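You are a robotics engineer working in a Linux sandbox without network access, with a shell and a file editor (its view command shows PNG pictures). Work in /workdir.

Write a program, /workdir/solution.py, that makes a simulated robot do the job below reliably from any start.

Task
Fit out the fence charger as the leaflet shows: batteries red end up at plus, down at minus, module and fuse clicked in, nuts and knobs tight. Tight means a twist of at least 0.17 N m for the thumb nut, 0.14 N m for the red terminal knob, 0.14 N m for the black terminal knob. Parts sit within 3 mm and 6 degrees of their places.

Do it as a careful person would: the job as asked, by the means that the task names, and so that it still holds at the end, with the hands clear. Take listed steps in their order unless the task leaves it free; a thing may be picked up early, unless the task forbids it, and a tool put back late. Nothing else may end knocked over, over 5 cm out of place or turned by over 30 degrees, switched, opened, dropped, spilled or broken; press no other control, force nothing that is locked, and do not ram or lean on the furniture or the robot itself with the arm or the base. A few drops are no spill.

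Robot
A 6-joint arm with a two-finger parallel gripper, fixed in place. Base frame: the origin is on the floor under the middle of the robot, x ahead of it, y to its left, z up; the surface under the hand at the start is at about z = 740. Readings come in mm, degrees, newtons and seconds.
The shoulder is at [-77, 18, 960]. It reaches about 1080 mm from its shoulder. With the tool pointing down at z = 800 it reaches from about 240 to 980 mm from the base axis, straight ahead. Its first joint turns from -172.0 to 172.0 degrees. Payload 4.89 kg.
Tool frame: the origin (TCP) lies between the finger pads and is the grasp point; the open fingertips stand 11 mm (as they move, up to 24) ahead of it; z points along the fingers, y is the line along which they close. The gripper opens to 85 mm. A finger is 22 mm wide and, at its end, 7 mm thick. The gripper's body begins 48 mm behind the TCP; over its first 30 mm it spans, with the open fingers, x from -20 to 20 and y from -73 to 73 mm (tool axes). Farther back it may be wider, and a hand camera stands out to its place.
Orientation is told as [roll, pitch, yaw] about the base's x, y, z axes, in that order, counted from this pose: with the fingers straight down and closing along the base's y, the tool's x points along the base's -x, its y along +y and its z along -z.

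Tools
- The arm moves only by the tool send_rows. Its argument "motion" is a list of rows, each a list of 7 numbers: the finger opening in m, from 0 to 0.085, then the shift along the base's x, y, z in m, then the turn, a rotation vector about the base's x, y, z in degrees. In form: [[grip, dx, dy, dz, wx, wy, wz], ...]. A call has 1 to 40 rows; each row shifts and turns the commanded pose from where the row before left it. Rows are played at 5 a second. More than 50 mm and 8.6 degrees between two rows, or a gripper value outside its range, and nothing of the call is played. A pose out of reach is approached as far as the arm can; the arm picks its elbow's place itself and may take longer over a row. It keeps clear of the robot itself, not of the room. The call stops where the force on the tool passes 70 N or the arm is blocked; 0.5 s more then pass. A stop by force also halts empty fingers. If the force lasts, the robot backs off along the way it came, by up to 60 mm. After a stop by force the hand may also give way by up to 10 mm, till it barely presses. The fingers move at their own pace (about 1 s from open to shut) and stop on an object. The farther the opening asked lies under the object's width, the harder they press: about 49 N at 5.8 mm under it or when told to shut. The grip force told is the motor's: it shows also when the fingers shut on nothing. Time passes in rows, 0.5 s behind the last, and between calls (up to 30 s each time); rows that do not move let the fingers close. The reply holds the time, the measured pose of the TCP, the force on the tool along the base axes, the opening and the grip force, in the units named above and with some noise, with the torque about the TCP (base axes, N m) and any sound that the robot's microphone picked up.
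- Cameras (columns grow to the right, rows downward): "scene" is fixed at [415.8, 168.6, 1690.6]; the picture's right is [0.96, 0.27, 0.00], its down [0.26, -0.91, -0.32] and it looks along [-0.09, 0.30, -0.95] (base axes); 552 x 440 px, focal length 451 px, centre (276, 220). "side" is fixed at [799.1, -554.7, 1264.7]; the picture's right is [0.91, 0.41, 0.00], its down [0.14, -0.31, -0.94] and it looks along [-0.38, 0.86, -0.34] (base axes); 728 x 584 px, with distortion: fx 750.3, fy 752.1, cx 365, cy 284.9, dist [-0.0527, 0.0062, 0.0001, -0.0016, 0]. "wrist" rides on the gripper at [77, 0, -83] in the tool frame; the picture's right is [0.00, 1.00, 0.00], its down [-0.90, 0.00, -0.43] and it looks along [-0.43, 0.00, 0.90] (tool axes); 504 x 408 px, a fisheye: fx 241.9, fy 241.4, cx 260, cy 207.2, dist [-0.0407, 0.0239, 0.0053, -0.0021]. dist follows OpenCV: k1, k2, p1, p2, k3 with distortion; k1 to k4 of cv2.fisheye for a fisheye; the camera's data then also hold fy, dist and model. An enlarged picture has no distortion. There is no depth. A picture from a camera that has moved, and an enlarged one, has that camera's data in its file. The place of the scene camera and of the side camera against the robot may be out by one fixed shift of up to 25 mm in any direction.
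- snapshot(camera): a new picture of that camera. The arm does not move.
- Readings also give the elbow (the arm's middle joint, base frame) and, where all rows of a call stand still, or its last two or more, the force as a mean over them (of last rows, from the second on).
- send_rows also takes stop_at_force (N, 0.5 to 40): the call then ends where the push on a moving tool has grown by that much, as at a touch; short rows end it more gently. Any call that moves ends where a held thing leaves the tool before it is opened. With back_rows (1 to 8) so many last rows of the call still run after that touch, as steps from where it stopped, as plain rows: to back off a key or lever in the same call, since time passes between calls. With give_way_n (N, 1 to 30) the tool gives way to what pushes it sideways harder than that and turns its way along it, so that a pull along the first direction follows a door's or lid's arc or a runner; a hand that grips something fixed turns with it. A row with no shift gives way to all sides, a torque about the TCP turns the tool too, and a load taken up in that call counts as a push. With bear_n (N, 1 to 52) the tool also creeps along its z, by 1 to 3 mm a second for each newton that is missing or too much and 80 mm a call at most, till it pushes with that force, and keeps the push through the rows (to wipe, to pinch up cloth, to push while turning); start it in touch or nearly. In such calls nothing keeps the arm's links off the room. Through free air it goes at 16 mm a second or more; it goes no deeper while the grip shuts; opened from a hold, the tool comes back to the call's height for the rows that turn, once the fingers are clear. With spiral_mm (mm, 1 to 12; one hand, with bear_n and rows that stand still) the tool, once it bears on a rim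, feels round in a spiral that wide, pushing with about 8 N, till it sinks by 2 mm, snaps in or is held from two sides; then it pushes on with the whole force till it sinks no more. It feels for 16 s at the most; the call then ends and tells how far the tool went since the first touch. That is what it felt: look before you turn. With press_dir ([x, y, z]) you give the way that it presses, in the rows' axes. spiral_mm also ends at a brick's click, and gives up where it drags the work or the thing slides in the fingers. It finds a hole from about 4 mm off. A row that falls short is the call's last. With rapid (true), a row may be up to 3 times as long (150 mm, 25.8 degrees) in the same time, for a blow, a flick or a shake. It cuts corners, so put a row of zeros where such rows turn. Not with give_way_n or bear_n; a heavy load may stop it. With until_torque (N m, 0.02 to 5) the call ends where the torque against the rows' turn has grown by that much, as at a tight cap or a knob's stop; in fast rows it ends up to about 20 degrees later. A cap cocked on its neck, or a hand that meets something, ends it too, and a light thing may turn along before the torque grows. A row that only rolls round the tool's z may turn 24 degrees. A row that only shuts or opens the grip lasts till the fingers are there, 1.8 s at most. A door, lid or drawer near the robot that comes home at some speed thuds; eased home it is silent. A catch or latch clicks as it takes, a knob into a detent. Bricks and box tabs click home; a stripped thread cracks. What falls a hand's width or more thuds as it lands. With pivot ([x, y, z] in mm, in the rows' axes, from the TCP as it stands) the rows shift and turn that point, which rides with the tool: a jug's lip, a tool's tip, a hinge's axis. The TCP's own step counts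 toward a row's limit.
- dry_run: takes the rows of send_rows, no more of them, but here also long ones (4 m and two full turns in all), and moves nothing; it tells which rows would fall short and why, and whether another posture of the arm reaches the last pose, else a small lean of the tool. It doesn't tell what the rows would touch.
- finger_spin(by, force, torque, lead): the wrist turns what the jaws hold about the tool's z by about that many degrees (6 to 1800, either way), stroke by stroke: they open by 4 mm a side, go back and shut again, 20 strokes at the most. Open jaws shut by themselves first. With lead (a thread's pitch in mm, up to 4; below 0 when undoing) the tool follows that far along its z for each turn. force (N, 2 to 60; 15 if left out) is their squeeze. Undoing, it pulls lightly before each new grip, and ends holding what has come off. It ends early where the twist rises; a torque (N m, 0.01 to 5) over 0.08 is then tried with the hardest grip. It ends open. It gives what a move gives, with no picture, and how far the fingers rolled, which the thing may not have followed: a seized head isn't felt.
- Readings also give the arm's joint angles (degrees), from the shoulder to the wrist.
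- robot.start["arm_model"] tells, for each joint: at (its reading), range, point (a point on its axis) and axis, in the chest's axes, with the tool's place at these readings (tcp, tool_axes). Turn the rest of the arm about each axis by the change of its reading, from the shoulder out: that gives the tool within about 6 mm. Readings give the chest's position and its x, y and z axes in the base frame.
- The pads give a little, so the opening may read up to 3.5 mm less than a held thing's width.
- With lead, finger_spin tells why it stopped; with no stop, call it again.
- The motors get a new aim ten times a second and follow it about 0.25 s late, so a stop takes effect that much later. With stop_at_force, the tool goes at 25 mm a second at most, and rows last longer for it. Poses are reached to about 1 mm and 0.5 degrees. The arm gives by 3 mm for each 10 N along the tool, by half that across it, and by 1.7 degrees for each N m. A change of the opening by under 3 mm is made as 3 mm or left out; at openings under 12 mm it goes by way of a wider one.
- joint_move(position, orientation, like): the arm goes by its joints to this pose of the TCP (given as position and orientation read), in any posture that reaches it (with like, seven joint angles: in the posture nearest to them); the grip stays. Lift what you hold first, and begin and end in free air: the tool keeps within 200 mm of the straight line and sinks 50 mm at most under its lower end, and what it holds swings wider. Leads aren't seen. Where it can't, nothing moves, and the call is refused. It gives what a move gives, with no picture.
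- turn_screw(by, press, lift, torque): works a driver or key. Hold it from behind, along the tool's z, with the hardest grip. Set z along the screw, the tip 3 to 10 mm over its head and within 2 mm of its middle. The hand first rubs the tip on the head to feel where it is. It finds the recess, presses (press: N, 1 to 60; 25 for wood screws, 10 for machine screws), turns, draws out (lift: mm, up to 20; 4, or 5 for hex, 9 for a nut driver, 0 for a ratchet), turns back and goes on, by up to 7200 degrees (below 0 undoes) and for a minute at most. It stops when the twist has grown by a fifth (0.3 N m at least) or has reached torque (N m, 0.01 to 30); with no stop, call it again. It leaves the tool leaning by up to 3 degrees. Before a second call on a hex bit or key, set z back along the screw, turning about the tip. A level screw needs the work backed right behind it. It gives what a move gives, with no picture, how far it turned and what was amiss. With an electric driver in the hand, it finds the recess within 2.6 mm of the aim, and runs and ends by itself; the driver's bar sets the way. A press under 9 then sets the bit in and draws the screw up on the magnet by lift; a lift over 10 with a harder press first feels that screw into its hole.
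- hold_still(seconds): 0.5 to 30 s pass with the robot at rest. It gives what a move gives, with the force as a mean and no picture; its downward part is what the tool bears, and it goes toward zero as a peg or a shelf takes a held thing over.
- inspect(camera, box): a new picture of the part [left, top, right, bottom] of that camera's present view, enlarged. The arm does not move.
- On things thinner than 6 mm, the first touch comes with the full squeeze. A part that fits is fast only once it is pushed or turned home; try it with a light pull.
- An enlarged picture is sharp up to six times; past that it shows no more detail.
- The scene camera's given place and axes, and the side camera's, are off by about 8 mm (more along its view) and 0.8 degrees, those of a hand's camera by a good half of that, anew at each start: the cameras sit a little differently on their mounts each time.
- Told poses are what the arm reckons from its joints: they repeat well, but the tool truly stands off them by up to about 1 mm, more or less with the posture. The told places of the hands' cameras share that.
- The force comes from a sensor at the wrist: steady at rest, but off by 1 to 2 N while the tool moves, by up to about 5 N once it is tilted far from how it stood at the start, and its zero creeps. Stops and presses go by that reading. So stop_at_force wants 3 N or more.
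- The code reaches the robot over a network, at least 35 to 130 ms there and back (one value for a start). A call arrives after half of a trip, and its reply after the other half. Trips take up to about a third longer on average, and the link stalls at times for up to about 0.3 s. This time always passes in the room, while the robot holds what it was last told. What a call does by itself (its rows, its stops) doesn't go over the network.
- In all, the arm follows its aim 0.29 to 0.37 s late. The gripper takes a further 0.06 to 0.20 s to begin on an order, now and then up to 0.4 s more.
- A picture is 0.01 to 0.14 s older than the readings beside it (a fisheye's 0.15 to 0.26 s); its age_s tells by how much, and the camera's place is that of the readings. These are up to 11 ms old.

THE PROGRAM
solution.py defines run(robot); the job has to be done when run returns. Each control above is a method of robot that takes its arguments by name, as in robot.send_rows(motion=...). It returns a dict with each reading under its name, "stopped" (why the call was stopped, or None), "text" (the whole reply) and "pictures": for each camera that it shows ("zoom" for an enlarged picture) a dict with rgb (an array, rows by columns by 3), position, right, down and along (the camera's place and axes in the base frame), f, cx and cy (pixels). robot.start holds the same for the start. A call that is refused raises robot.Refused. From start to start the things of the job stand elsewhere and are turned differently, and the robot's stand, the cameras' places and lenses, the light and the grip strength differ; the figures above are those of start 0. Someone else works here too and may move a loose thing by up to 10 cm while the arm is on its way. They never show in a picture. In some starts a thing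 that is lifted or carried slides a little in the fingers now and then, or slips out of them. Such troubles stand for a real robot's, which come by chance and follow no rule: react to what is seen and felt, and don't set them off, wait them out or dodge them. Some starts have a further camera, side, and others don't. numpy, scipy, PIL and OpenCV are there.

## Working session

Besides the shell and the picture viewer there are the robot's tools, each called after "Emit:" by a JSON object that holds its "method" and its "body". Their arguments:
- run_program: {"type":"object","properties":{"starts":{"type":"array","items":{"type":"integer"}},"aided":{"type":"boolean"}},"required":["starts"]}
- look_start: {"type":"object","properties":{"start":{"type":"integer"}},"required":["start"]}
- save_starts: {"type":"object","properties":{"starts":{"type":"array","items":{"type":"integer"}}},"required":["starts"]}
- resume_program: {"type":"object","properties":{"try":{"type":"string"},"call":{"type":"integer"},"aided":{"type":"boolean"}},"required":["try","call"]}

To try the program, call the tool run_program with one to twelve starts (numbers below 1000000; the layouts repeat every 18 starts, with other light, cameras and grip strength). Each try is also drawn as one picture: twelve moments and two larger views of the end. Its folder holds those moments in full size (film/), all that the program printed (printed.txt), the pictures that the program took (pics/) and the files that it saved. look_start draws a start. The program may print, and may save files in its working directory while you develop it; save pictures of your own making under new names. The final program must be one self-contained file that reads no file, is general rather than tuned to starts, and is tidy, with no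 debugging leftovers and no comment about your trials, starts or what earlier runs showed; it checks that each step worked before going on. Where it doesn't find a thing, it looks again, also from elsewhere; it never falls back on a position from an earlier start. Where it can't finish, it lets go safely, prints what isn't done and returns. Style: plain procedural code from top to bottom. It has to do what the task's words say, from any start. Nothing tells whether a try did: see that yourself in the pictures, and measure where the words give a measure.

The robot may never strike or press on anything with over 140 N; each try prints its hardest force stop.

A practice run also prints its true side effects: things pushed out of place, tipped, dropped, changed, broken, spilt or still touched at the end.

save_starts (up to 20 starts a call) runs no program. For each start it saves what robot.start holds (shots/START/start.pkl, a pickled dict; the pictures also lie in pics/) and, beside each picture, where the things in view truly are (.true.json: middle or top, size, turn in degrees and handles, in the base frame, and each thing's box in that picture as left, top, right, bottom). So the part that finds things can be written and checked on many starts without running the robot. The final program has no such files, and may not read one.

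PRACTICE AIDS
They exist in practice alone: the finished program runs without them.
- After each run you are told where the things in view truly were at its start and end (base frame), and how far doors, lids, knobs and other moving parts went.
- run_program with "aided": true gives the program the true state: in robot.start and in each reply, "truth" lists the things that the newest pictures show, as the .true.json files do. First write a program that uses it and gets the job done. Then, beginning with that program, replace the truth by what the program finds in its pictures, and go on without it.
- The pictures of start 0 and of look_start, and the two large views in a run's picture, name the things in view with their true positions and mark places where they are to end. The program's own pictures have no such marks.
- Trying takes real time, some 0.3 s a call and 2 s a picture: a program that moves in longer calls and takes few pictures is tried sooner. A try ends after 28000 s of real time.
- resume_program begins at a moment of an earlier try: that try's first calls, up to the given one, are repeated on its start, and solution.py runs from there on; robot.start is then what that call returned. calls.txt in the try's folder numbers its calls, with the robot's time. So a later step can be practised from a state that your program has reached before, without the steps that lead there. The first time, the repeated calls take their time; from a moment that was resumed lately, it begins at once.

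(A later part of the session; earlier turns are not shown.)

```bash
cd /workdir; sed -n 1,420p p1.py
```

```text
"""Fits out the fence charger: batteries, cover, thumb nuts, pulse module, fuse and terminal knobs.

Everything is measured with the hand camera, which is first calibrated on the markings of the case.
Each part is found by its colour, located by fitting its outline, measured again in the hand,
and set in by feel. Grips and paths are checked against a model of the hand, the arm and the scene.
"""
import functools
import itertools

import cv2
import numpy as np
from scipy.optimize import least_squares
from scipy.spatial import ConvexHull
from scipy.spatial.transform import Rotation

W = {}  # what is known of the robot and the scene


# ------------------------------------------------------------------ geometry
# Lengths are in mm and angles in degrees. Poses are 4 x 4 matrices.
# A twist is a shift followed by a rotation vector.

X, Y, Z = np.eye(3)
FREE = np.eye(6)
ON_TABLE = FREE[[0, 1, 5]]
UPRIGHT_MOVES = FREE[[0, 1, 2, 5]]
inv = np.linalg.inv
norm = np.linalg.norm


def shift(v):
    pose = np.eye(4)
    pose[:3, 3] = v
    return pose


def turn(v):
    pose = np.eye(4)
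    pose[:3, :3] = cv2.Rodrigues(np.radians(v))[0]
    return pose


def turn_of(pose):
    return Rotation.from_matrix(pose[:3, :3]).as_rotvec(degrees=True)


def apply(pose, points):
    return np.asarray(points) @ pose[:3, :3].T + pose[:3, 3]


def heading(v):
    return np.degrees(np.arctan2(v[1], v[0]))


def towards(angle):
    return turn(angle * Z)[:3, 0]


def wrap(angle):
    return (angle + 180) % 360 - 180


def raised(pose, height):
    return shift(height * Z) @ pose


def nudged(pose, twist):
    """The pose shifted by twist[:3] and turned about its own origin by twist[3:]."""
    result = turn(twist[3:]) @ pose
    result[:3, 3] = pose[:3, 3] + twist[:3]
    return result


def twist_between(a, b):
    return np.r_[b[:3, 3] - a[:3, 3], turn_of(b @ inv(a))]


def level_grid(middle, half, step):
    d = np.arange(-half, half + step / 2, step)
    x, y = np.meshgrid(d, d)
    return np.dstack([x, y, 0 * x]) + middle


def block(length, width, low, high, x=0., y=0., bevel=0.):
    half = np.array([length, width, high - low]) / 2
    signs = np.array([[i, j, k] for i in (-1, 1) for j in (-1, 1) for k in (-1, 1)])
    corners = np.vstack([signs * (half - bevel * (1 - axis)) for axis in (X, Y, Z)])
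    return np.unique(corners + [x, y, (low + high) / 2], axis=0)


def lathe(profile, x=0., y=0.):
    a = np.radians(np.arange(0, 360, 10))
    return np.vstack([np.c_[x + r * np.cos(a), y + r * np.sin(a), z + 0 * a] for r, z in profile])


def planes_of(points):
    return np.unique(ConvexHull(points).equations.round(6), axis=0)


def solid(points, colour=None):
    """A convex piece. Only pieces with a colour are looked for in pictures."""
    return dict(points=points, colour=colour, planes=planes_of(points), face=0)


def mark(points, colour=None, face=1):
    """A flat outline, seen from above (face 1) or from below (face -1)."""
    return dict(points=points, colour=colour, planes=None, face=face)


# ------------------------------------------------------------------ the kit
# A part's origin is the middle of its lower end, with z up (a battery's red end is its top).
# The case's origin is the middle of its top, with x towards the sockets.

UPRIGHT, ON_SIDE, ON_EDGE, UPTURNED = np.eye(4), turn(90 * X), turn(90 * Y), turn(180 * X)
CASE_HEIGHT = 48.
BORES = [(x, y) for y in (-23.6, 23.6) for x in (-107.2, -60., -12.8)]
SIGNS = [(x, np.sign(y) * 54.1) for x, y in BORES]
BORE_DEPTH, BATTERY_LENGTH = 39.8, 61.5
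SEATS = {
    'cover': [shift([-60, 0, 0])],
    'nut': [shift([16, 0, 26.5]), shift([-136, 0, 26.5])],
    'module': [shift([117.1, 32, -10])],
    'fuse': [shift([62.1, 32, -10])],
    'red knob': [shift([65.9, -38, 0])],
    'black knob': [shift([122.1, -38, 0])],
}
# How far over its seat a part first meets what it goes onto or into.
ENTRY = {'battery': BORE_DEPTH, 'cover': 18.5, 'nut': 15.5, 'module': 10, 'fuse': 10, 'red knob': 16, 'black knob': 16}
THREADED = ('nut', 'red knob', 'black knob')
ROUND = ('battery', *THREADED)
PLUGS = ('module', 'fuse')
# How far over its seat a part may be let go.
SHORT_OF_SEAT = {'battery': (10, 15, 20, 25, 29), 'cover': (0,), 'nut': (6,), 'module': (0, 4), 'fuse': (0, 4),
                 'red knob': (6,), 'black knob': (6,)}
LEAST_TWIST = {'nut': .17, 'red knob': .14, 'black knob': .14}  # N m

KNOB = [(13, 4.3), (13.3, 15.7), (12.7, 20.4), (9.5, 21.3), (5.7, 21.9), (1, 22.2)]
LEAFLET_FRONT = np.array([[x, y, z] for x in (-210., 210.) for y, z in ((0, 0), (149, 265))])
SHAPES = {
    'case': [solid(block(300, 124, -CASE_HEIGHT, 0), 'green')]
    + [solid(lathe([(3, 0), (3, 42)], *seat[:2, 3])) for seat in SEATS['nut']]
    + [solid(lathe([(3, 0), (3, 16)], *SEATS[c + ' knob'][0][:2, 3])) for c in ('red', 'black')]
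    + [mark(lathe([(17, 0)], *SEATS[c + ' knob'][0][:2, 3]), c) for c in ('red', 'black')]
    + [mark(lathe([(6.4, 0)], *xy)) for xy in SIGNS]
    + [mark(block(length - line, width - line, 0, 0, *SEATS[kind][0][:2, 3]))
       for kind, length, width in (('module', 50.7, 36.7), ('fuse', 36.7, 16.7)) for line in (0, 4.4)],
    'battery': [solid(lathe([(15.6, 0), (16.55, 1), (16.55, 41.5)]), 'blue'),
                solid(lathe([(16.55, 41.5), (16.55, 58.6), (15.6, 59.6)]), 'red'),
                mark(lathe([(4.65, BATTERY_LENGTH)])), mark(lathe([(11, 0)]), face=-1)],
    'cover': [solid(block(172, 92, 0, 26.5, bevel=.4), 'grey'), solid(block(50, 14, 26.5, 42.5))]
    + [mark(lathe([(3.75, 26.5)], x)) for x in (-76, 76)],
    'nut': [solid(lathe([(12.3, 4), (12.3, 14)]), 'brass'), solid(lathe([(8, 0), (8, 4)]), 'brass'),
            mark(lathe([(12.28, 14)]), 'brass'), mark(lathe([(4.2, 14)])),
            mark(lathe([(12.28, 4)]), 'brass', -1), mark(lathe([(8, 0)]), face=-1), mark(lathe([(4.2, 0)]), face=-1)],
    **{f'{colour} knob': [solid(lathe(KNOB), colour), solid(lathe([(8, 0), (8, 4.3)]), colour),
                          mark(lathe(KNOB[2:3])), mark(lathe([(8, 0)]), face=-1)] for colour in ('red', 'black')},
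    'module': [solid(block(43.9, 29.7, 10, 48, bevel=1.1), 'orange'), solid(block(24.2, 8, 0, 10, bevel=.3), 'black'),
               mark(block(35.8, 21.6, 48, 48), 'grey')],
    'fuse': [solid(block(29, 8.9, 10, 32, bevel=.75), 'yellow'), solid(block(20, 2.5, .6, 10), 'grey')],
    'holder': [solid(block(56, 112, 0, 16), 'brown'),
               mark(block(25.5, 9.5, 16, 16, y=30), 'dark'), mark(block(22, 4.5, 16, 16, y=-30), 'dark')],
    'leaflet': [mark(LEAFLET_FRONT, 'grey'), solid(np.vstack([LEAFLET_FRONT, LEAFLET_FRONT[::2] + 193 * Y]))],
}

# Ranges of log(red / green), log(blue / green) and log(green), counted from the table's wood.
COLOURS = {
    'wood': [(-.05, .05), (-.08, .15), (-.7, .6)],
    'brown': [(-.02, .12), (.14, .22), (-1.2, -.08)],
    'dark': [(-.4, .3), (-.1, .5), (-3., -.7)],
    'green': [(-.8, -.52), (.05, .22), (-1., .5)],
    'blue': [(-.85, -.48), (.54, 1.), (-.8, .8)],
    'red': [(.35, 1.), (.15, .42), (-1., .5)],
    'brass': [(-.26, -.07), (-.45, -.18), (-.3, 1.2)],
    'orange': [(.11, .35), (-.5, -.13), (-.4, .8)],
    'yellow': [(-.42, -.19), (-1.6, -.42), (.1, 1.3)],
    'black': [(-.42, -.24), (.28, .48), (-1.6, -.1)],
    'grey': [(-.44, -.28), (.27, .46), (.25, 1.4)],
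}
# The colour and width of the patch that gives each loose thing away.
PATCHES = {
    'battery': ('blue', 28), 'cover': ('grey', 80), 'module': ('orange', 34), 'fuse': ('yellow', 14),
    'nut': ('brass', 20), 'red knob': ('red', 20), 'black knob': ('black', 18), 'holder': ('brown', 50),
}
LEAST_SCORE = {'battery': .55, 'cover': .7, 'module': .46, 'fuse': .55, 'nut': .45, 'red knob': .55, 'black knob': .48,
               'holder': .35}
# How a thing may rest, likeliest first: orientation, height of its origin over the table,
# and the turn about the vertical after which it looks the same.
KNOB_RESTS = [(UPRIGHT, 0, 0), (turn(85 * X), 11.2, 360), (UPTURNED, 22, 0)]
RESTS = {
    'battery': [(ON_SIDE, 22, 360), (ON_SIDE, 16.5, 360), (UPRIGHT, 0, 0), (UPTURNED, 60, 0)],
    'cover': [(UPRIGHT, 0, 180)],
    'nut': [(UPRIGHT, 0, 0), (ON_SIDE, 11.5, 360), (UPTURNED, 14, 0)],
    'module': [(ON_SIDE, 15, 360), (UPRIGHT, 6, 180), (ON_EDGE, 22, 360), (UPTURNED, 48, 180)],
    'fuse': [(ON_SIDE, 4.5, 360), (UPRIGHT, 6, 180)],
    'red knob': KNOB_RESTS, 'black knob': KNOB_RESTS,
    'holder': [(UPRIGHT, 0, 360)],
}
# How a part may be set down on the table.
SET_DOWN = {kind: rests[:2 if kind in THREADED else 1] for kind, rests in RESTS.items()}
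SET_DOWN.update(battery=RESTS['battery'][1:2], module=RESTS['module'][::2])
# Lying on the cover, the fuse can be taken with an almost level hand and so be set in almost upright.
FUSE_ON_COVER = [shift([-60, -33, 31]) @ turn(yaw * Z) @ ON_SIDE @ shift(-21 * Z) for yaw in (0, 25, -25, 45, -45)]
# How a part is gripped: its widths along its own y and x, and the heights on its axis at which
# the fingers take it from its top, from its side and from its bottom.
KNOB_GRIP = ((25, 25), (13, 12, 12))
GRIPS = {
    'battery': ((33, 33), (44.5, 30, 15.5)), 'cover': ((14, None), (35, 35, 35)), 'nut': ((24, 24), (8, 9, 9)),
    'module': ((30, 44), (36, 29, 24)), 'fuse': ((9, 29), (25.5, 22, 20)),
    'red knob': KNOB_GRIP, 'black knob': KNOB_GRIP,
}


def size_of(kind):
    return np.ptp(np.vstack([piece['points'] for piece in SHAPES[kind]]), axis=0).max()


def length_of(kind):
    return max(piece['points'][:, 2].max() for piece in SHAPES[kind])


def middle_of(kind, pose):
    body = SHAPES[kind][0]['points']
    return apply(pose, (body.min(0) + body.max(0)) / 2)


def solids_of(kind):
    return [piece for piece in SHAPES[kind] if not piece['face']]


def planes_at(things):
    return [piece['planes'] @ inv(pose) for kind, pose in things for piece in solids_of(kind)]


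def corners_at(things):
    return [apply(pose, piece['points']) for kind, pose in things for piece in solids_of(kind)]


def fitted_parts():
    return [(kind, W['case'] @ seat) for kind, seat in W['fitted']]


# ------------------------------------------------------------------ measuring in pictures

def view_of(picture, on_hand):
    told = shift(picture['position'])
    told[:3, :3] = Rotation.from_matrix([picture['right'], picture['down'], picture['along']]).as_matrix().T
    return dict(rgb=picture['rgb'].astype(np.float32), told=told, on_hand=on_hand, hand=[], screens=[],
                f=picture['f'], centre=np.array([picture['cx'], picture['cy']]))


def eye_of(view):
    return view['told'] @ W['mount'] if view['on_hand'] else view['told']


def project(view, points):
    c = apply(inv(eye_of(view)), points)
    return view['f'] * c[..., :2] / np.maximum(c[..., 2:], 1.) + view['centre']


def on_level(view, pixel, height):
    eye = eye_of(view)
    ray = eye[:3, :3] @ np.r_[(pixel - view['centre']) / view['f'], 1]
    return eye[:3, 3] + ray * (height - eye[2, 3]) / min(ray[2], -.05)


def scale_at(view, point):
    """Pixels per mm."""
    return view['f'] / max(apply(inv(eye_of(view)), point)[2], 1.)


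def frame_of(view):
    return np.array(view['rgb'].shape[1::-1])


def in_frame(view, pixels, margin=0.):
    return ((pixels > margin) & (pixels < frame_of(view) - 1 - margin)).all(-1)


def sample(image, pixels):
    pixels = pixels.astype(np.float32)
    return cv2.remap(image, pixels[..., 0], pixels[..., 1], cv2.INTER_LINEAR, borderMode=cv2.BORDER_REPLICATE)


def covered(view, bodies):
    """A mask of the pixels that these convex bodies take up."""
    mask = np.zeros(view['rgb'].shape[:2], np.uint8)
    for corners in bodies:
        pixels = np.clip(project(view, corners), -1e4, 1e4).astype(np.int32)
        cv2.fillConvexPoly(mask, cv2.convexHull(pixels), 1)
    return cv2.dilate(mask, np.ones((5, 5), np.uint8)) > 0


def colour_map(view, name):
    """How well each pixel matches a colour, from 0 to 1."""
    if 'tones' not in view:
        rgb = cv2.GaussianBlur(view['rgb'], (0, 0), 1.)
        r, g, b = np.log(rgb + 6).transpose(2, 0, 1)
        tones = np.dstack([r - g, b - g, g])
        wood = (abs(tones[..., 0] - .42) < .14) & (abs(tones[..., 1] + .48) < .2) & (rgb[..., 0] < 245)
        if wood.mean() > .25:
            W['wood'] = np.median(tones[wood], axis=0)
        sums = np.dstack([(tones - W['wood']) * wood[..., None], np.float32(wood)])[::8, ::8]
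        sums = cv2.resize(cv2.GaussianBlur(sums, (0, 0), 6), wood.shape[::-1])
        view['tones'] = tones - W['wood'] - sums[..., :3] / (sums[..., 3:] + .1)
        view['clipped'], view['washed'] = rgb[..., 0] > 246, rgb[..., 1] > 248
    if name not in view:
        low, high = np.array(COLOURS[name], np.float32).T
        under, over = np.maximum(low - view['tones'], 0), np.maximum(view['tones'] - high, 0)
        if name in ('orange', 'yellow', 'red'):  # a clipped channel hides how strong these are
            under[..., 0] *= np.where(view['clipped'], .08, 1)
            over[..., 1] *= np.where(view['clipped'], .3, 1)
        view[name] = np.exp(-(((under + over) / np.float32([.06, .08, .15])) ** 2).sum(2))
        if name in ('yellow', 'grey'):  # in sunlight these wash out to white
            view[name] = np.maximum(view[name], np.float32(.8) * view['washed'])
    return view[name]


def screened(eye, points, planes):
    """Which points a convex body hides from the eye."""
    a = planes[:, :3] @ eye + planes[:, 3] + .3
    b = points @ planes[:, :3].T + planes[:, 3] + .3
    t = a / np.where(abs(a - b) < 1e-9, 1e-9, a - b)
    enter = np.where((a > 0) & (b <= 0), t, 0).max(1)
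    leave = np.where((a <= 0) & (b > 0), t, 1).min(1)
    return (enter < leave) & ~((a > 0) & (b > 0)).any(1)


def outline(kind, pose, view, others=()):
    """Points on a thing's outlines: places, pixels, outward normals, piece numbers, and which are in sight."""
    eye = eye_of(view)[:3, 3]
    own_eye = apply(inv(pose), eye)
    found = [np.zeros((0, 6))]
    for number, piece in enumerate(SHAPES[kind]):
        points = piece['points']
        if (own_eye[2] - points[0, 2]) * piece['face'] < 10 if piece['face'] else not piece['colour']:
            continue
        pixels = project(view, apply(pose, points))
        first = cv2.convexHull(pixels.astype(np.float32), returnPoints=False)[:, 0]
        second = np.roll(first, -1)
        side = pixels[second] - pixels[first]
        ends = np.r_[0, np.cumsum(norm(side, axis=1))]
        count = int(np.clip(ends[-1] / 5, 10, 90))
        k, share = np.divmod(np.interp((np.arange(count) + .5) / count * ends[-1], ends, np.arange(len(ends))), 1)
        k = k.astype(int)
        own = points[first[k]] + share[:, None] * (points[second[k]] - points[first[k]])
        hidden = np.zeros(count, bool)
        for other in solids_of(kind):
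            if other is not piece:  # there is no edge to see in front of a piece of the same colour
                blends = not piece['face'] and other['colour'] == piece['colour']
                hidden |= screened(own_eye, own + blends * (own - own_eye), other['planes'])
        normals = side[k, ::-1] * [1, -1] / norm(side[k], axis=1)[:, None]
        found.append(np.c_[apply(pose, own), normals, np.full(count, number)][~hidden])
    found = np.vstack(found)
    places = found[:, :3]
    pixels = project(view, places)
    seen = in_frame(view, pixels, 3)
    for planes in (*view['screens'], *others):
        seen &= ~screened(eye, places, planes)
    return places, pixels, found[:, 3:5], found[:, 5].astype(int), seen


def edge_offsets(view, pixels, normals, reach):
    """How far along each normal the clearest colour edge lies, and how strong it is."""
    s = np.arange(-reach - 1.5, reach + 1.6, .5)
    line = pixels[:, None] + s[:, None] * normals[:, None]
    along = (normals[:, ::-1] * [1, -1])[:, None]
    profile = sum(sample(view['rgb'], line + k * along) for k in (-1, 0, 1)) / 3
    strength = norm(profile[:, 4:] - profile[:, :-4], axis=2)
    s = s[2:-2]
    rows = np.arange(len(pixels))
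    k = (strength * np.exp(-.5 * (s / reach) ** 2))[:, 1:-1].argmax(1) + 1
    a, b, c = strength[rows, k - 1], strength[rows, k], strength[rows, k + 1]
    return s[k] + .5 * np.clip(.5 * (a - c) / np.minimum(a - 2 * b + c, -1e-6), -1, 1), b


def refine(kind, pose, views, freedoms, reach, others=(), calibrate=False):
    """Moves a thing along the given twists till its outlines lie on edges within reach (mm) in the views.

    A shorter twist is a stiffer freedom. Gives the pose and the share of the outline with an edge
    under it. With calibrate, the hand camera's seat on its mount is adjusted as well.
    """
    moved = np.zeros(len(freedoms) + 6 * calibrate)
    support = 0.
    for share in (1, 1, .6, .4, .25, .15, .15):
        rows = []
        for view in views:
            places, pixels, normals, _, seen = outline(kind, pose, view, others)
            if seen.sum() < 8:
                continue
            places, normals, eye = places[seen], normals[seen], eye_of(view)
            c = apply(inv(eye), places)
            scales = view['f'] / c[:, 2]
            span = max(2.5, share * reach * np.median(scales))
            offsets, strength = edge_offsets(view, pixels[seen], normals, span)
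            own = scales[:, None] * np.c_[normals, -(normals * c[:, :2]).sum(1) / c[:, 2]]
            world = own @ eye[:3, :3].T
            slope = np.c_[world, np.radians(np.cross(places - pose[:3, 3], world))] @ freedoms.T
            if calibrate:
                slope = np.c_[slope, -own, -np.radians(np.cross(c, own))]
            rows.append((slope, offsets, np.clip((strength - 6) / 25, 0, 1), scales, np.full(len(c), span)))
        if not rows:
            return pose, 0.
        slope, miss, weight, scales, spans = map(np.concatenate, zip(*rows))
        step = np.zeros(len(moved))
        for tolerance in (1., .5, .25, .25):
            w = weight / (1 + ((miss - slope @ step) / np.maximum(.5, tolerance * spans)) ** 2)
            step = np.linalg.solve(slope.T @ (w[:, None] * slope) + .05 * np.eye(len(step)),
                                   slope.T @ (w * miss) - .05 * moved)
        moved += step
        pose = nudged(pose, step[:len(freedoms)] @ freedoms)
        if calibrate:
            W['mount'] = W['mount'] @ shift(step[-6:-3]) @ turn(step[-3:])
        support = np.mean((abs(miss - slope @ step) < np.maximum(1.2, .3 * scales)) & (weight > .3))
    return pose, support


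def match(kind, pose, view, margin, shifts, others=()):
    """For each shift of a thing, how well its colours fill its outline and end there."""
    places, _, normals, numbers, seen = outline(kind, pose, view, others)
    total, count = np.zeros(len(shifts)), 0
```

```bash
cd /workdir; sed -n 420,600p p1.py
```

```text
    total, count = np.zeros(len(shifts)), 0
    for number, piece in enumerate(SHAPES[kind]):
        use = (numbers == number) & seen
        if piece['colour'] and use.any():
            pixels = project(view, places[use] + shifts[:, None])
            across = normals[use] * max(1.5, margin * scale_at(view, places[use].mean(0)))
            inner, outer = pixels - across, pixels + across
            likeness = colour_map(view, piece['colour'])
            contrast = np.clip(norm(sample(view['rgb'], inner) - sample(view['rgb'], outer), axis=2) / 40, 0, 1)
            total += (contrast * (.25 + .75 * sample(likeness, inner)) * (1 - .7 * sample(likeness, outer))).sum(1)
            count += use.sum()
    return total / max(count, 1) * min(1, seen.sum() / (.6 * len(seen) + 1))


def best_match(kind, poses, view, reach, others=(), margin=None, plane=UPRIGHT, freedoms=ON_TABLE):
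    """The best of these poses, each tried within reach in the plane and then fitted, and its score."""
    margin = margin or np.clip(size_of(kind) / 14, 1.8, 7)
    shifts = level_grid(np.zeros(3), margin * np.ceil(reach / margin), margin).reshape(-1, 3) @ plane[:3, :3].T
    scores = np.array([match(kind, pose, view, margin, shifts, others) for pose in poses])
    i, k = np.unravel_index(scores.argmax(), scores.shape)
    starts = [shift(shifts[k]) @ poses[i]] + list(poses) * int(len(poses) == 1 and shifts[k].any())
    if scores[i, k] < .15:
        return starts[0], 0.
    fits = [refine(kind, pose, [view], freedoms, 1.2 * margin, others) for pose in starts]
    return max(((pose, np.sqrt(support * match(kind, pose, view, 1.8, np.zeros((1, 3)), others)[0]))
                for pose, support in fits), key=lambda fit: fit[1])


def right_way_up(kind, pose, view):
    """False if a knob shows a hole in what should be its top, or none in what should be its bottom."""
    eye = apply(inv(pose), eye_of(view)[:3, 3])
    if 'knob' not in kind or abs(eye[2]) < .7 * norm(eye):
        return True
    rings = apply(pose, [lathe([(radius, length_of(kind) * (eye[2] > 0))]) for radius in (1.2, 6.2)])
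    inner, outer = np.median(sample(view['rgb'], project(view, rings)).sum(2), axis=1)
    return (inner < .6 * outer) == (eye[2] < 0)


def identify(kind, view, pixel, level, others):
    """The likeliest pose of a thing that rests on this level and is seen about this pixel, and its score."""
    results = []
    for rank, (orientation, height, period) in enumerate(RESTS[kind]):
        rest = raised(orientation, level + height)
        middle = middle_of(kind, rest)
        place = on_level(view, pixel, middle[2])
        poses = [shift(place) @ turn(yaw * Z) @ shift(-middle) @ rest for yaw in range(0, max(period, 1), 12)]
        pose, score = best_match(kind, poses, view, .35 * PATCHES[kind][1] + 3, others)
        results.append((pose, score - .012 * rank - .15 * (not right_way_up(kind, pose, view))))
    return max(results, key=lambda result: result[1])


def fit_freely(kind, guess, views, others):
    """The pose in which a thing near the guessed one, lying any way up, best explains the views, and its score."""
    place, margin = middle_of(kind, guess), np.clip(size_of(kind) / 14, 2.5, 7)
    cube = np.array(list(itertools.product(range(-10, 11), repeat=3)))
    votes = 1.
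    for view in views:
        likeness = colour_map(view, PATCHES[kind][0])
        likeness = cv2.GaussianBlur(likeness, (0, 0), PATCHES[kind][1] * scale_at(view, place) / 4)
        votes = votes * sample(likeness, project(view, place + 3 * cube[None]))[0]
    middle = place + 3 * cube[votes.argmax()]
    tumbled = [turn(v) for v in Rotation.random(250 if kind in ROUND else 800, 0).as_rotvec(degrees=True)]
    resting = [[turn(yaw * Z) @ rest for yaw in range(0, max(period, 1), 12)] for rest, _, period in RESTS[kind]]
    groups = [[shift(middle) @ orientation @ shift(-middle_of(kind, UPRIGHT)) for orientation in orientations]
              for orientations in [tumbled] + resting]
    level = np.vstack(corners_at([(kind, guess)]))[:, 2].min()
    for pose in [guess] + [identify(kind, view, project(view, place), level, others)[0] for view in views]:
        groups.append([raised(pose, height) for height in range(0, 30, 4)])
    shifts = margin * cube[(abs(cube) < [2, 2, 3]).all(1)]
    results = []
    for poses in groups:
        scores = np.array([sum(match(kind, pose, view, margin, shifts, others) for view in views) for pose in poses])
        for i in np.argsort(-scores.max(1))[:10 if poses is groups[0] else 2]:
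            pose = shift(shifts[scores[i].argmax()]) @ poses[i]
            for reach in (1.6 * margin, 2.5):
                pose, support = refine(kind, pose, views, FREE, reach, others)
            colours = np.mean([match(kind, pose, view, 1.8, np.zeros((1, 3)), others) for view in views])
            doubts = np.mean([not right_way_up(kind, pose, view) for view in views])
            results.append((pose, np.sqrt(support * colours) - .25 * doubts))
    return max(results, key=lambda result: result[1])


def table_mask(view):
    wood = cv2.morphologyEx(np.uint8(colour_map(view, 'wood') > .5), cv2.MORPH_OPEN, np.ones((9, 9), np.uint8))
    mask = np.zeros_like(wood)
    if wood.any():
        cv2.fillConvexPoly(mask, cv2.convexHull(cv2.findNonZero(wood)), 1)
    return mask > 0


def patches(view, kind, allowed):
    """The pixels at which patches of the kind's colour stand out, clearest first."""
    colour, width = PATCHES[kind]
    scale = scale_at(view, on_level(view, frame_of(view) / 2, W['table']))
    size = max(3, int(width * scale))
    likeness = colour_map(view, colour) * allowed
    share = cv2.blur(likeness, (size, size)) - .8 * cv2.blur(likeness, (3 * size, 3 * size))
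    share = cv2.GaussianBlur(share, (0, 0), size / 6)
    found = []
    while len(found) < 8 and share.max() > .15:
        row, column = np.unravel_index(share.argmax(), share.shape)
        found.append(np.array([column, row], float))
        cv2.circle(share, (int(column), int(row)), int(1.25 * max(size, 20 * scale)), 0, -1)
    return found


def things_in(view):
    """The loose things in a view, and a mask of the table that it shows."""
    fixed = [('case', W['case']), ('leaflet', W['leaflet'])] + fitted_parts()
    shown = table_mask(view) & ~covered(view, view['hand'] + corners_at(fixed))
    allowed = shown.copy()
    things = []
    for kind in PATCHES:
        for pixel in patches(view, kind, allowed):
            if not allowed[int(pixel[1]), int(pixel[0])]:
                continue
            before = [(t['kind'], t['pose']) for t in things if t['kind'] != kind]
            pose, score = identify(kind, view, pixel, W['table'], planes_at(fixed[:1] + before))
            if score > LEAST_SCORE[kind] - .15 * (kind == W['astray']):
                things.append(dict(kind=kind, pose=pose, score=score))
                if score > .65:
                    allowed &= ~covered(view, corners_at([(kind, pose)]))
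    return things, shown


def green_patch(view):
    """Middle, heading and area of the largest green patch at the height of the case's top."""
    grid = level_grid(on_level(view, frame_of(view) / 2, W['table'] + CASE_HEIGHT), 750, 3.)
    pixels = project(view, grid)
    green = np.uint8((sample(colour_map(view, 'green'), pixels) > .4) & in_frame(view, pixels))
    green = cv2.morphologyEx(green, cv2.MORPH_CLOSE, np.ones((3, 3), np.uint8))
    rims = cv2.findContours(green, cv2.RETR_EXTERNAL, cv2.CHAIN_APPROX_SIMPLE)[0]
    if not rims:
        return None, 0., 0.
    rim = max(rims, key=cv2.contourArea)
    (x, y), (a, b), angle = cv2.minAreaRect(rim)
    return grid[0, 0] + [3 * x, 3 * y, 0], angle + 90 * (b > a), 9 * cv2.contourArea(rim)


def case_in(view):
    middle, yaw, area = green_patch(view)
    if area < 12000:
        return None, 0.
    results = []
    for flip in (0, 180):
        poses = [shift(middle) @ turn((yaw + flip + extra) * Z) for extra in range(-9, 10, 3)]
        pose = best_match('case', poses, view, 24, margin=4.)[0]
        results.append(refine('case', pose, [view], UPRIGHT_MOVES, 4.))
    return max(results, key=lambda result: result[1])


def reconcile(views):
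    """Finds the case in each view by itself, and seats the hand camera so that the views agree; gives the case."""
    corners, poses = block(300, 124, 0, 0), [W['case'] @ turn(yaw * Z) for yaw in (-3, 0, 3)]
    seen = [project(view, apply(best_match('case', poses, view, 44, margin=4.)[0], corners)) for view in views]

    def misses(x):
        W['mount'] = shift(x[:3]) @ turn(x[3:6])
        places = apply(nudged(W['case'], x[6:] @ UPRIGHT_MOVES), corners)
        return np.r_[np.ravel([project(view, places) for view in views]) - np.ravel(seen), x[:3] / 2, x[3:6] * 4]

    x = least_squares(misses, np.zeros(10), loss='soft_l1', f_scale=4.).x
    W['mount'] = shift(x[:3]) @ turn(x[3:6])
    return nudged(W['case'], x[6:] @ UPRIGHT_MOVES)


def plus_bores(view, case):
    """Which bores are marked with a red plus; None unless all six signs are plain."""
    rings = np.array([lathe([(5.2, 0)], *xy) for xy in SIGNS])
    pixels = project(view, apply(case, rings))
    r, g, b = sample(view['rgb'], pixels).mean(1).T + 6
    redness = np.log(r / g)
    if in_frame(view, pixels).all() and ((redness > .4) | (abs(redness) < .25)).all():
        return list(redness > .4)
    return None
```

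```bash
cd /workdir; sed -n 1,560p p2.py
```

```text
# ------------------------------------------------------------------ the hand, the arm and the room they need
# The spin is the angle of the arm's last joint; at 0 the camera is on the robot's side of the hand.

DOWN = turn(180 * Y)
GRIP_AHEAD = 18.3  # from the TCP to where the tool's axis crosses that of a gripped part
HOVER = 55.
MOST_SPIN = 163.
PALM = block(42, 80, -100, -48)
HAND_BALLS = np.array(
    [(0, y, z, 25) for y in (-20, 0, 20) for z in (-70, -88)] + [(0, 0, z, 46) for z in range(-125, -280, -25)]
    + [(81, 0, -97, 24), (55, 0, -105, 18)] + [(-44, y, z, 20) for y in (-10, 10) for z in (-92, -112)], float)


def tip_of(gap):
    return 57 * np.sqrt(1 - ((gap / 2 - 6.2) / 57) ** 2) - 33


@functools.lru_cache
def finger_pieces(gap):
    """Points that fill the convex pieces of both fingers, in the tool's frame."""
    half, tip = gap / 2, tip_of(gap)
    ends = [((11, half, half + 7.5, tip), (11, half, half + 7.5, tip - 6), 2),
            ((11, half, half + 14, tip - 6), (11, half, half + 14, tip - 34), 6),
            ((13, half, half + 16, tip - 34), (21, half, half + 32, tip - 47), 3),
            ((21, half, half + 32, tip - 47), (22, 20, 73, -85), 6)]
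    return [np.array([(x, side * y, z) for wide, inner, outer, z in np.linspace(near, far, count)
                      for x in np.linspace(-wide, wide, 5) for y in np.linspace(inner, outer, 3)])
            for side in (-1, 1) for near, far, count in ends]


def arm_frame(position, direction):
    """The wrist's middle, the normal of the arm's plane, and the tool's x at no spin."""
    wrist = position - 242 * direction
    reach = (wrist - W['shoulder'])[:2]
    normal = towards(heading(reach) + 90 - np.degrees(np.arcsin(134 / max(norm(reach), 135))))
    across = np.cross(normal, direction)
    return wrist, normal, across / norm(across)


def oriented(position, x, z):
    pose = shift(position)
    pose[:3, :3] = np.c_[x / norm(x), np.cross(z, x) / norm(x), z]
    return pose


def stance(position, direction, spin):
    return oriented(position, turn(spin * direction)[:3, :3] @ arm_frame(position, direction)[2], direction)


def spin_of(tool):
    x, _, z, position = tool[:3].T
    across = arm_frame(position, z)[2]
    return np.degrees(np.arctan2(np.cross(across, x) @ z, across @ x))


def arm_balls(tool):
    """Balls that fill the wrist and the forearm; None out of reach."""
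    wrist, normal, across = arm_frame(tool[:3, 3], tool[:3, 2])
    end = wrist + 100 * across - 127 * normal
    ahead = np.cross(normal, Z)
    out, up = (end - W['shoulder']) @ ahead, end[2] - W['shoulder'][2]
    span = np.hypot(out, up)
    if not 150 < span < 803 or out < 40 or norm((wrist - W['shoulder'])[:2]) < 190:
        return None
    rise = np.arctan2(up, out) + np.arccos((425 ** 2 + span ** 2 - 392 ** 2) / (850 * span))
    elbow = W['shoulder'] + 425 * (np.cos(rise) * ahead + np.sin(rise) * Z)
    middles = np.vstack([np.linspace(wrist, wrist + 120 * across, 4), np.linspace(end + 127 * normal, end, 4),
                         np.linspace(end, elbow, 8)])
    return np.c_[middles, np.full(len(middles), 50)]


def bound(pose, points, is_round=False):
    """A box, or a cylinder about z, round points given in that pose."""
    low, high = points.min(0), points.max(0)
    return inv(pose @ shift((low + high) / 2)), (high - low) / 2, is_round


def bounds_of(kind, pose):
    return [bound(pose, piece['points'], kind in ROUND or len(piece['points']) == 72) for piece in solids_of(kind)]


def obstacles(but=None):
    """What the hand must keep clear of. Beyond both ends of the kit anything may stand."""
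    things = [('case', W['case'])] + fitted_parts() + [(t['kind'], t['pose']) for t in W['things'] if t is not but]
    bounds = [b for kind, pose in things for b in bounds_of(kind, pose)] + W['felt']
    bounds.append(bound(W['leaflet'] @ turn(-29 * X), block(428, 70, 0, 308, y=33)))
    bounds.append(bound(W['leaflet'], block(428, 100, 0, 170, y=150)))
    for end, side in zip(W['ends'], (-1, 1)):
        bounds.append(bound(W['bench'], block(400, 800, 0, 232, x=end + side * 310)))
    bounds.append(bound(raised(W['bench'], W['table'] - W['bench'][2, 3]), block(4000, 4000, -500, 0)))
    return [np.array(column) for column in zip(*bounds)]


def distances(points, bounds):
    """From each bound to each point; below 0 inside."""
    inverses, halves, is_round = bounds
    q = abs(points @ inverses[:, :3, :3].transpose(0, 2, 1) + inverses[:, None, :3, 3])
    q[is_round, :, 0], q[is_round, :, 1] = np.hypot(q[is_round, :, 0], q[is_round, :, 1]), 0
    q -= halves[:, None]
    return norm(np.maximum(q, 0), axis=2) + np.minimum(q.max(2), 0)


def clearance(tool, gap, bounds, load=None):
    """The least distance of hand, arm and load from the bounds, up to 30."""
    arm = arm_balls(tool)
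    if arm is None:
        return -99.
    balls = np.vstack([np.c_[apply(tool, HAND_BALLS[:, :3]), HAND_BALLS[:, 3]], arm])
    points = apply(tool, np.vstack(finger_pieces(round(gap)) + ([] if load is None else [load])))
    middle = points.mean(0)
    near = distances(middle[None], bounds)[:, 0] < norm(points - middle, axis=1).max() + 30
    return min((distances(balls[:, :3], bounds) - balls[:, 3]).min(),
               distances(points, [column[near] for column in bounds]).min(initial=30.))


def tightness(tool, width, opening, bounds):
    """The cost of going straight down to a pose, and of working the fingers there; endless if they do not fit."""
    if clearance(tool, width, bounds) < .7 or clearance(tool, opening, bounds) < .7:
        return np.inf
    room = min(clearance(raised(tool, height), opening, bounds) for height in (5, 18, 36, HOVER))
    return max(0., 12 / room - 2) if room > 1.2 else np.inf


def awkwardness(tool):
    """The cost of the hand's lean and spin, endless past their limits, and of earlier trouble in this pose."""
    back, inwards = -tool[:3, 2], W['shoulder'] - tool[:3, 3]
    lean, aside = np.degrees(np.arccos(np.clip(back[2], -1, 1))), abs(wrap(heading(back) - heading(inwards)))
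    if lean > 73 or (lean > 32 and aside > 100):
        return np.inf
    spin = abs(spin_of(tool))
    if spin > MOST_SPIN:
        return np.inf
    troubles = sum((abs(tool - other) < [.2, .2, .2, 15]).all() for other in W['troubles'])
    return spin / 200 + lean / 45 * (aside / 60) ** 2 + 4 * troubles


def cheapest(options, judge):
    """The option whose own cost and judged cost are least together, or None."""
    best = None
    for option in sorted(options, key=lambda option: option['cost']):
        if option['cost'] >= (best['cost'] if best else np.inf):
            break
        cost = option['cost'] + judge(option)
        if cost < (best['cost'] if best else np.inf):
            best = dict(option, cost=cost)
    return best


# ------------------------------------------------------------------ moving

STILL = np.zeros(6)


def note(reply):
    W['tool'] = shift(reply['position']) @ DOWN
    W['tool'][:3, :3] = Rotation.from_euler('xyz', reply['orientation'], degrees=True).as_matrix() @ DOWN[:3, :3]
    W['gap'], W['squeeze'] = reply['finger_gap'], reply['grip_force']
    W['force'] = np.array(reply.get('mean force', reply['wrist_force']))
    W['twist'] = reply['wrist_torque'][2]
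    W['heard'] += str(reply.get('heard', ''))
    return reply


def send(steps, **options):
    """Plays twists as rows; gives the reason if they were stopped."""
    for first in range(0, len(steps), 40):
        rows = [[W['opening'] / 1000, *map(float, step[:3] / 1000), *map(float, step[3:])]
                for step in steps[first:first + 40]]
        stopped = note(W['robot'].send_rows(motion=rows, **options))['stopped']
        if W['held'] and ('left the tool' in (stopped or '') or W['gap'] < W['held']['width'] - 4.5):
            kind, W['held'] = W['held']['kind'], None
            raise RuntimeError(f'the {kind} slipped out of the fingers')
        if stopped:
            return stopped
    return None


def jaws(opening, pause=0):
    W['opening'] = float(np.clip(opening, 0, 85))
    for _ in range(3):
        send([STILL] * (1 + pause))
        if abs(W['gap'] - W['opening']) < 2 or (W['gap'] > W['opening'] and W['squeeze'] > 10):
            break


def steps_along(poses):
    return [twist_between(a, b) for a, b in zip(poses, poses[1:])]


def line(a, b, stride=42.):
    """Poses one row apart from a to b, between which the last joint turns evenly."""
    first, last = (np.r_[pose[:3, 3], pose[:3, 2], spin_of(pose)] for pose in (a, b))
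    count = max(1, norm(last[:3] - first[:3]) / stride, norm(twist_between(a, b)[3:]) / 8.2)
    while True:
        poses = [stance(s[:3], s[3:6] / norm(s[3:6]), s[6]) for s in np.linspace(first, last, int(np.ceil(count)) + 1)]
        widest = max(norm(step[3:]) for step in steps_along(poses))
        if widest < 8.4:
            return poses
        count = np.ceil(count) * widest / 8.2


def move(goal, stride=42., pause=0, **options):
    return send(steps_along(line(W['tool'], goal, stride)) + [STILL] * pause, **options)


def settle(goal):
    """A short free move that ends exactly at the goal."""
    for _ in range(3):
        miss = twist_between(W['tool'], goal)
        if norm(miss[:3]) < .6 and norm(miss[3:]) < .3:
            break
        if move(goal, 20., pause=1):
            raise RuntimeError('the hand met something')


def lower(depth, force=4., stride=1.5):
    """Goes straight down, but no farther than to a touch. True if there was one."""
    count = max(1, int(np.ceil(depth / stride)))
    return bool(send([np.r_[-depth / count * Z, 0, 0, 0]] * count + [STILL] * 2, stop_at_force=force))


def height_over(pose):
    return W['tool'][2, 3] - pose[2, 3]


def ease(zero):
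    """Gives way to the force on the hand till the reading is back at its zero."""
    for _ in range(4):
        force, along = W['force'] - zero, W['tool'][:3, 2]
        if norm(force) < 2:
            break
        send([np.r_[.14 * (force + (force @ along) * along), 0, 0, 0], STILL, STILL])


def load_points():
    held = W['held']
    return held and np.vstack(corners_at([(held['kind'], inv(held['hold']))]))[::3]


def travel(goal, opening=None):
    """Goes to a pose by the shortest clear way, lifting the hand and drawing it in as need be."""
    start, bounds, load = W['tool'], obstacles(), load_points()
    if opening is not None:
        W['opening'] = float(opening)
    gaps = {W['gap']} if W['held'] else {W['gap'], W['opening']}

    def room(pose):
        return min(clearance(pose, gap, bounds, load) for gap in gaps)

    def via(pose, height, inwards):
        place = pose[:3, 3] + inwards * towards(heading(W['shoulder'] - pose[:3, 3]))
        return stance(np.r_[place[:2], max(place[2], W['table'] + height)], pose[:3, 2], spin_of(pose))

    wanted = min(22., room(start) - 1, room(goal) - 1)
    ways = [[start, goal]] + [[start, via(start, height, inwards), via(goal, height, inwards), goal]
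                              for height in (130, 170, 220, 290, 370) for inwards in (0, 70, 160)]
    best, best_room = None, min(wanted, 2.)
    for way in ways:
        poses = [start] + [pose for a, b in zip(way, way[1:]) if norm(twist_between(a, b)) > .01
                           for pose in line(a, b, 24. if W['held'] else 42.)[1:]]
        halves = [nudged(a, step / 2) for a, step in zip(poses, steps_along(poses))]
        least = wanted
        for pose in halves + poses:
            least = min(least, room(pose))
            if least < best_room:
                break
        else:
            best, best_room = poses, least
            if least >= wanted:
                break
    if best is None:
        raise RuntimeError('there is no clear way for the hand')
    if send(steps_along(best) + [STILL] * 2):
        reached = np.argmin([norm(twist_between(pose, W['tool'])) for pose in best])
        for pose in best[:reached + 1][::-1]:
            move(pose)
        raise RuntimeError('the hand met something on its way')


def withdraw(height=HOVER):
    move(raised(W['tool'], height), 20., pause=2)


# ------------------------------------------------------------------ looking

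def hand_view(points, least_half=42.):
    """An enlarged picture from the hand camera that takes in these points."""
    lens = W['lens']
    c = apply(inv(W['tool'] @ W['camera'] @ W['mount']), points)
    off = np.maximum(norm(c[:, :2], axis=1), 1e-6)
    pixels = [lens['cx'], lens['cy']] + c[:, :2] * (lens['f'] * np.arctan2(off, c[:, 2]) / off)[:, None]
    half = np.clip(np.ptp(pixels, axis=0).max() / 2 + 10, least_half, max(least_half, 140))
    middle = np.clip((pixels.min(0) + pixels.max(0)) / 2, half, np.array(lens['rgb'].shape[1::-1]) - half)
    reply = W['robot'].inspect(camera='wrist', box=[int(edge) for edge in (*(middle - half), *(middle + half))])
    view = view_of(reply['pictures']['zoom'], True)
    view['hand'] = [apply(W['tool'], points) for points in finger_pieces(round(W['gap'])) + [PALM]]
    view['screens'] = [planes_of(points) for points in view['hand']]
    return view


def look_at(target, distance, swing=0., slant=13., half=110.):
    """A view of a point, slanted from the vertical and swung round from the robot's side, or as near as can be."""
    options = []
    for farther, steeper, round_by in itertools.product((0, 50, 110, 170), (0, 12, 25), (0, 30, -30, 60, -60)):
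        facing = turn((heading(target - W['shoulder']) - 11 + swing + round_by) * Z)
        eye = target + (facing @ turn(-(slant + steeper) * Y))[:3, 2] * (distance + farther)
        tool = facing @ turn((13 - slant - steeper) * Y) @ DOWN
        tool[:3, 3] = eye - apply(tool, W['camera'][:3, 3])
        if abs(spin_of(tool)) < MOST_SPIN:
            options.append(dict(tool=tool, cost=farther / 60 + steeper / 12 + abs(round_by) / 40))
    bounds, load = obstacles(), load_points()
    best = cheapest(options, lambda option: 0 if clearance(option['tool'], 85, bounds, load) > 20 else np.inf)
    if best is None:
        return None
    travel(best['tool'], None if W['held'] else 85)
    return hand_view(target[None], half)


def set_case(pose):
    """Keeps the case's pose, and a frame under it whose y points away from the robot."""
    W['case'] = pose
    away = np.sign(pose[:3, 1] @ (pose[:3, 3] - W['shoulder']))
    return raised(pose @ turn(90 * (1 - away) * Z), -CASE_HEIGHT)


def search_places():
    reach = np.mean([norm((W['tool'][:3, 3] - W['shoulder'])[:2]), 750])
    ahead = heading(W['tool'][:3, 3] - W['shoulder'])
    return [np.r_[(W['shoulder'] + reach * towards(ahead + by))[:2], W['table']] for by in (0, -35, 35, -70, 70, -105)]


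def find_case():
    """Finds the case, first roughly with the fixed camera, then with the hand camera."""
    middle, _, area = green_patch(view_of(W['robot'].snapshot(camera='scene')['pictures']['scene'], False))
    for place in [middle] * int(area > 12000) + search_places():
        for _ in range(2):
            view = look_at(place, 470, half=135)
            pose, support = case_in(view) if view else (None, 0.)
            if support > .5:
                W['bench'] = set_case(pose)
                W['leaflet'] = W['bench'] @ shift(70 * Y)
                return
            place, _, area = green_patch(view) if view else (None, 0., 0.)
            if area < 3000:
                break
    raise RuntimeError('the case is not to be seen')


def press_point(point, most_depth):
    """Touches a point from above with the shut fingertips; gives the force read just before."""
    bounds = obstacles()
    options = [dict(tool=stance(point + tip_of(0) * Z, -Z, spin), cost=abs(spin - spin_of(W['tool'])) / 200)
               for spin in range(-150, 151, 15)]
    best = cheapest(options, lambda option: tightness(raised(option['tool'], 4), 0, 0, bounds))
    if best is None:
        raise RuntimeError('there is no room to press')
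    travel(raised(best['tool'], 30), 0)
    settle(raised(best['tool'], 7))
    zero = W['force']
    lower(7 + most_depth, stride=1.)
    return zero


def calibrate():
    """Measures the case and the hand camera's seat from four sides and by a touch, and reads the signs."""
    for _ in range(3):
        middle = W['case'][:3, 3]
        views = [look_at(middle, *where, half=130) for where in ((340, 0, 0), (330, 95, 6), (330, -95, 6), (300, 0, 35))]
        views = [view for view in views if view]
        pose, support = reconcile(views), 0.
        for reach in (5., 3., 3.):
            pose, support = refine('case', pose, views, UPRIGHT_MOVES, reach, calibrate=True)
        signs = [sign for sign in (plus_bores(view, pose) for view in views) if sign]
        if support > .7 and signs and signs.count(signs[0]) == len(signs):
            W['table'] = pose[2, 3] - CASE_HEIGHT
            W['bench'] = set_case(pose)
            W['leaflet'] = W['bench'] @ shift(70 * Y)
            find_leaflet()
            press_point(apply(pose, [94, -3, 0]), 6)
            error = height_over(pose) - tip_of(0)
            withdraw()
            print('calibrated', support, 'touch error', error)  # dbg
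            if abs(error) < 5:
                W['table'] += error
                W['leaflet'] = raised(W['leaflet'], error)
                W['bench'] = set_case(refine('case', raised(pose, error), views, ON_TABLE, 3., calibrate=True)[0])
                W['plus'] = signs[0]
                return
        W['mount'] = np.eye(4)
        find_case()
    raise RuntimeError('the case could not be measured')


def find_leaflet():
    """Finds the leaflet's stand; till then it is taken to be right behind the case."""
    for swing, distance in ((0, 520), (-30, 560), (30, 560)):
        view = look_at(apply(W['bench'], 130 * Y), distance, swing, 30, 140)
        if view:
            poses = [W['bench'] @ shift(150 * Y) @ turn(yaw * Z) for yaw in np.arange(-35, 36, 2.5)]
            pose, score = best_match('leaflet', poses, view, 200, planes_at([('case', W['case'])]), 6.)
            print('leaflet', score)  # dbg
            if score > .55:
                W['leaflet'] = pose
                return


def over_case():
    """The bodies that may hide parts of the case."""
    held = W['held']
    return planes_at(fitted_parts() + ([(held['kind'], W['tool'] @ inv(held['hold']))] if held else []))


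def track_case(view):
    """Follows the case's small shifts; False if the view does not show it where it was."""
    level = raised(W['case'], W['table'] + CASE_HEIGHT - W['case'][2, 3])
    pose, support = refine('case', level, [view], UPRIGHT_MOVES * [[.1], [.1], [.1], [.03]], 3., over_case())
    print('  case', twist_between(W['case'], pose).round(2), round(support, 2))  # dbg
    if support > .6:
        W['case'] = pose
    return support > .6


def refind_case(first_swing=0):
    """Looks at the case from above and finds it anew if it has been moved; gives the view."""
    for swing in (first_swing, 80, -60):
        view = look_at(W['case'][:3, 3], 380, swing, half=130)
        if view is None:
            continue
        if not track_case(view):
            poses = [W['case'] @ turn(yaw * Z) for yaw in range(-45, 46, 3)]
            pose, score = best_match('case', poses, view, 130, over_case(), 6.)
            print('  case moved', twist_between(W['case'], pose).round(2), round(score, 2))  # dbg
            if score < .5:
                continue
            W['case'] = pose
            track_case(view)
        return view
    raise RuntimeError('the case is not to be seen')


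def place_of(thing):
    return middle_of(thing['kind'], thing['pose'])


def along_bench(thing):
    return apply(inv(W['bench']), place_of(thing))[0]


def among_the_kit(thing):
    return W['ends'][0] - 30 < along_bench(thing) < W['ends'][1] + 30


def take_in(view):
    """Brings the list of loose things, and that of the bare spots on the table, up to date from a view."""
    found, shown = things_in(view)
    plain = cv2.erode(np.uint8(shown), np.ones((31, 31), np.uint8), borderValue=0)

    def in_plain_sight(thing):
        return sample(plain, project(view, place_of(thing))[None, None])[0, 0] > 0

    things = [dict(thing, view=view) for thing in found]
    for old in W['things']:
        same = [new for new in things if new['kind'] == old['kind'] and norm(place_of(new) - place_of(old)) < 25]
        pose, score = best_match(old['kind'], [old['pose']], view, 4, planes_at([('case', W['case'])]))
        if in_plain_sight(old) and any(new['score'] > score - .01 for new in same):
            continue
        things = [new for new in things if not any(new is other for other in same)]
        if score > LEAST_SCORE[old['kind']] + (-.08 if in_plain_sight(old) else .1):
            things.append(dict(old, pose=pose, score=score, view=view))
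        elif not in_plain_sight(old):
            things.append(old)
    W['things'] = []
    for thing in sorted(things, key=lambda t: (list(PATCHES).index(t['kind']), -t['score'])):
        place = place_of(thing)
        if thing['kind'] == 'holder':
            spare = any(t['kind'] == 'holder' for t in W['things']) or any(norm(place - spot) < 90 for spot in W['tray'])
        else:
            spare = any((planes @ np.r_[place, 1]).max() < 4 for t in W['things']
                        for planes in planes_at([(t['kind'], t['pose'])]))
        likely = among_the_kit(thing) or thing['score'] > LEAST_SCORE[thing['kind']]
        if likely and not spare and norm(place - W['case'][:3, 3]) < 700:
            W['things'].append(thing)
    for thing in W['things']:
        if thing['kind'] == 'battery' and not W['fitted'] and all(norm(place_of(thing) - spot) > 40 for spot in W['tray']):
            W['tray'].append(place_of(thing))
            cell = shift(apply(thing['pose'], 30 * Z) * [1, 1, 0]) @ turn(heading(thing['pose'][:3, 0]) * Z)
            W['felt'].append(bound(raised(cell, W['table']), block(76, 96, 0, 6)))
    spots = apply(W['bench'], level_grid(-200 * Y, 320, 40).reshape(-1, 3))
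    pixels = project(view, spots[:, None] + level_grid(np.zeros(3), 60, 10).reshape(-1, 3))
    bare = (sample(colour_map(view, 'wood'), pixels) > .5).mean(1) > .97
    for number in np.flatnonzero(in_frame(view, pixels).all(1)):
        W['bare'][number] = spots[number] if bare[number] else None


SURVEY = [(300, -60), (0, -90), (-300, -30), (150, 110), (-150, -280), (200, -300), (480, -200), (480, 100),
          (-450, -220), (-450, 130), (-150, 130)]


def survey(places, swing=0.):
    for x, y in places:
        view = look_at(apply(W['bench'], [x, y, 0]), 460, swing)
        if view:
            take_in(view)
    spread = [along_bench(t) for t in W['things'] if t['kind'] in ('battery', 'cover') and t['score'] > .7]
    W['ends'] = [min([W['ends'][0]] + spread), max([W['ends'][1]] + spread)]


def survey_case(kind, view):
    """Lists any part of this kind that has come to lie on the case or on its cover."""
    tops = [(W['case'], block(300, 124, 0, 10), fitted_parts())]
    for name, pose in fitted_parts():
        if name == 'cover':
            tops.append((raised(pose, 26.5), block(172, 92, 0, 10), [p for p in fitted_parts() if p[0] != 'cover']))
    for pose, top, parts in tops:
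        allowed = covered(view, [apply(pose, top)]) & ~covered(view, view['hand'] + corners_at(parts))
        for pixel in patches(view, kind, allowed):
            rest, score = identify(kind, view, pixel, pose[2, 3], planes_at(parts))
            known = any(t['kind'] == kind and norm(place_of(t) - middle_of(kind, rest)) < 20 for t in W['things'])
            if score > LEAST_SCORE[kind] - .1 and not known:
                W['things'].append(dict(kind=kind, pose=rest, score=score, view=view))


def examine(thing):
    """Measures a part from three sides, since it may lie on or lean against something. None if it is not there."""
    kind, place = thing['kind'], place_of(thing)
    views = [look_at(place, 230, *side, 50 + size_of(kind) / 2) for side in ((-80, 30), (80, 30), (0, 18))]
    views = [view for view in views if view]
    if len(views) < 2:
        return thing if thing['score'] > LEAST_SCORE[kind] and among_the_kit(thing) else None
    apart = [(t['kind'], t['pose']) for t in W['things'] if t['kind'] == 'holder' or norm(place_of(t) - place) > 40]
    pose, score = fit_freely(kind, thing['pose'], views, planes_at([('case', W['case'])] + fitted_parts() + apart))
    print('  examined', kind, middle_of(kind, pose).round(1), pose[2, :3].round(2), round(score, 2), 'was', place.round(1), thing['pose'][2, :3].round(2), round(thing['score'], 2))  # dbg
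    place, body = middle_of(kind, pose), apply(pose, SHAPES[kind][0]['points'])
    lowest = np.vstack(corners_at([(kind, pose)]))[:, 2].min() - W['table']
    sunk = distances(body, [np.array(column) for column in zip(*bounds_of('case', W['case'])[:1])]).min() < -3.5
    if among_the_kit(thing):
        real = score > LEAST_SCORE[kind] - .08 and lowest > -4 and not sunk
    else:  # out there, other things of like colour may stand
        real = score > LEAST_SCORE[kind] + .03 and abs(lowest) < 4
    if not real or any(norm(middle_of(*part) - place) < 12 for part in fitted_parts()):
        return None
    if kind in ROUND:
        pose = oriented(pose[:3, 3], np.cross(pose[:3, 2], Z), pose[:3, 2])
    W['things'] = [t for t in W['things'] if t is not thing and (t['kind'] == 'holder' or norm(place_of(t) - place) > 18)]
    W['things'].append(dict(kind=kind, pose=pose, score=score, view=views[0]))
    return W['things'][-1]


def confirmed(kind, swing, dismissed):
    """The handiest known part of this kind that a closer look still shows, or None."""
    def merit(thing):
        place = place_of(thing)
        outside, on_case = not among_the_kit(thing), place[2] > W['case'][2, 3]
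        troubles = sum(norm(place - other[:3, 3]) < 35 for other in W['troubles'])
        return thing['score'] + .3 * on_case - .3 * outside - .15 * troubles - norm(place - W['shoulder']) / 2e3

    for _ in range(6):
        guesses = [t for t in W['things'] if t['kind'] == kind and all(norm(place_of(t) - d) > 15 for d in dismissed)]
```

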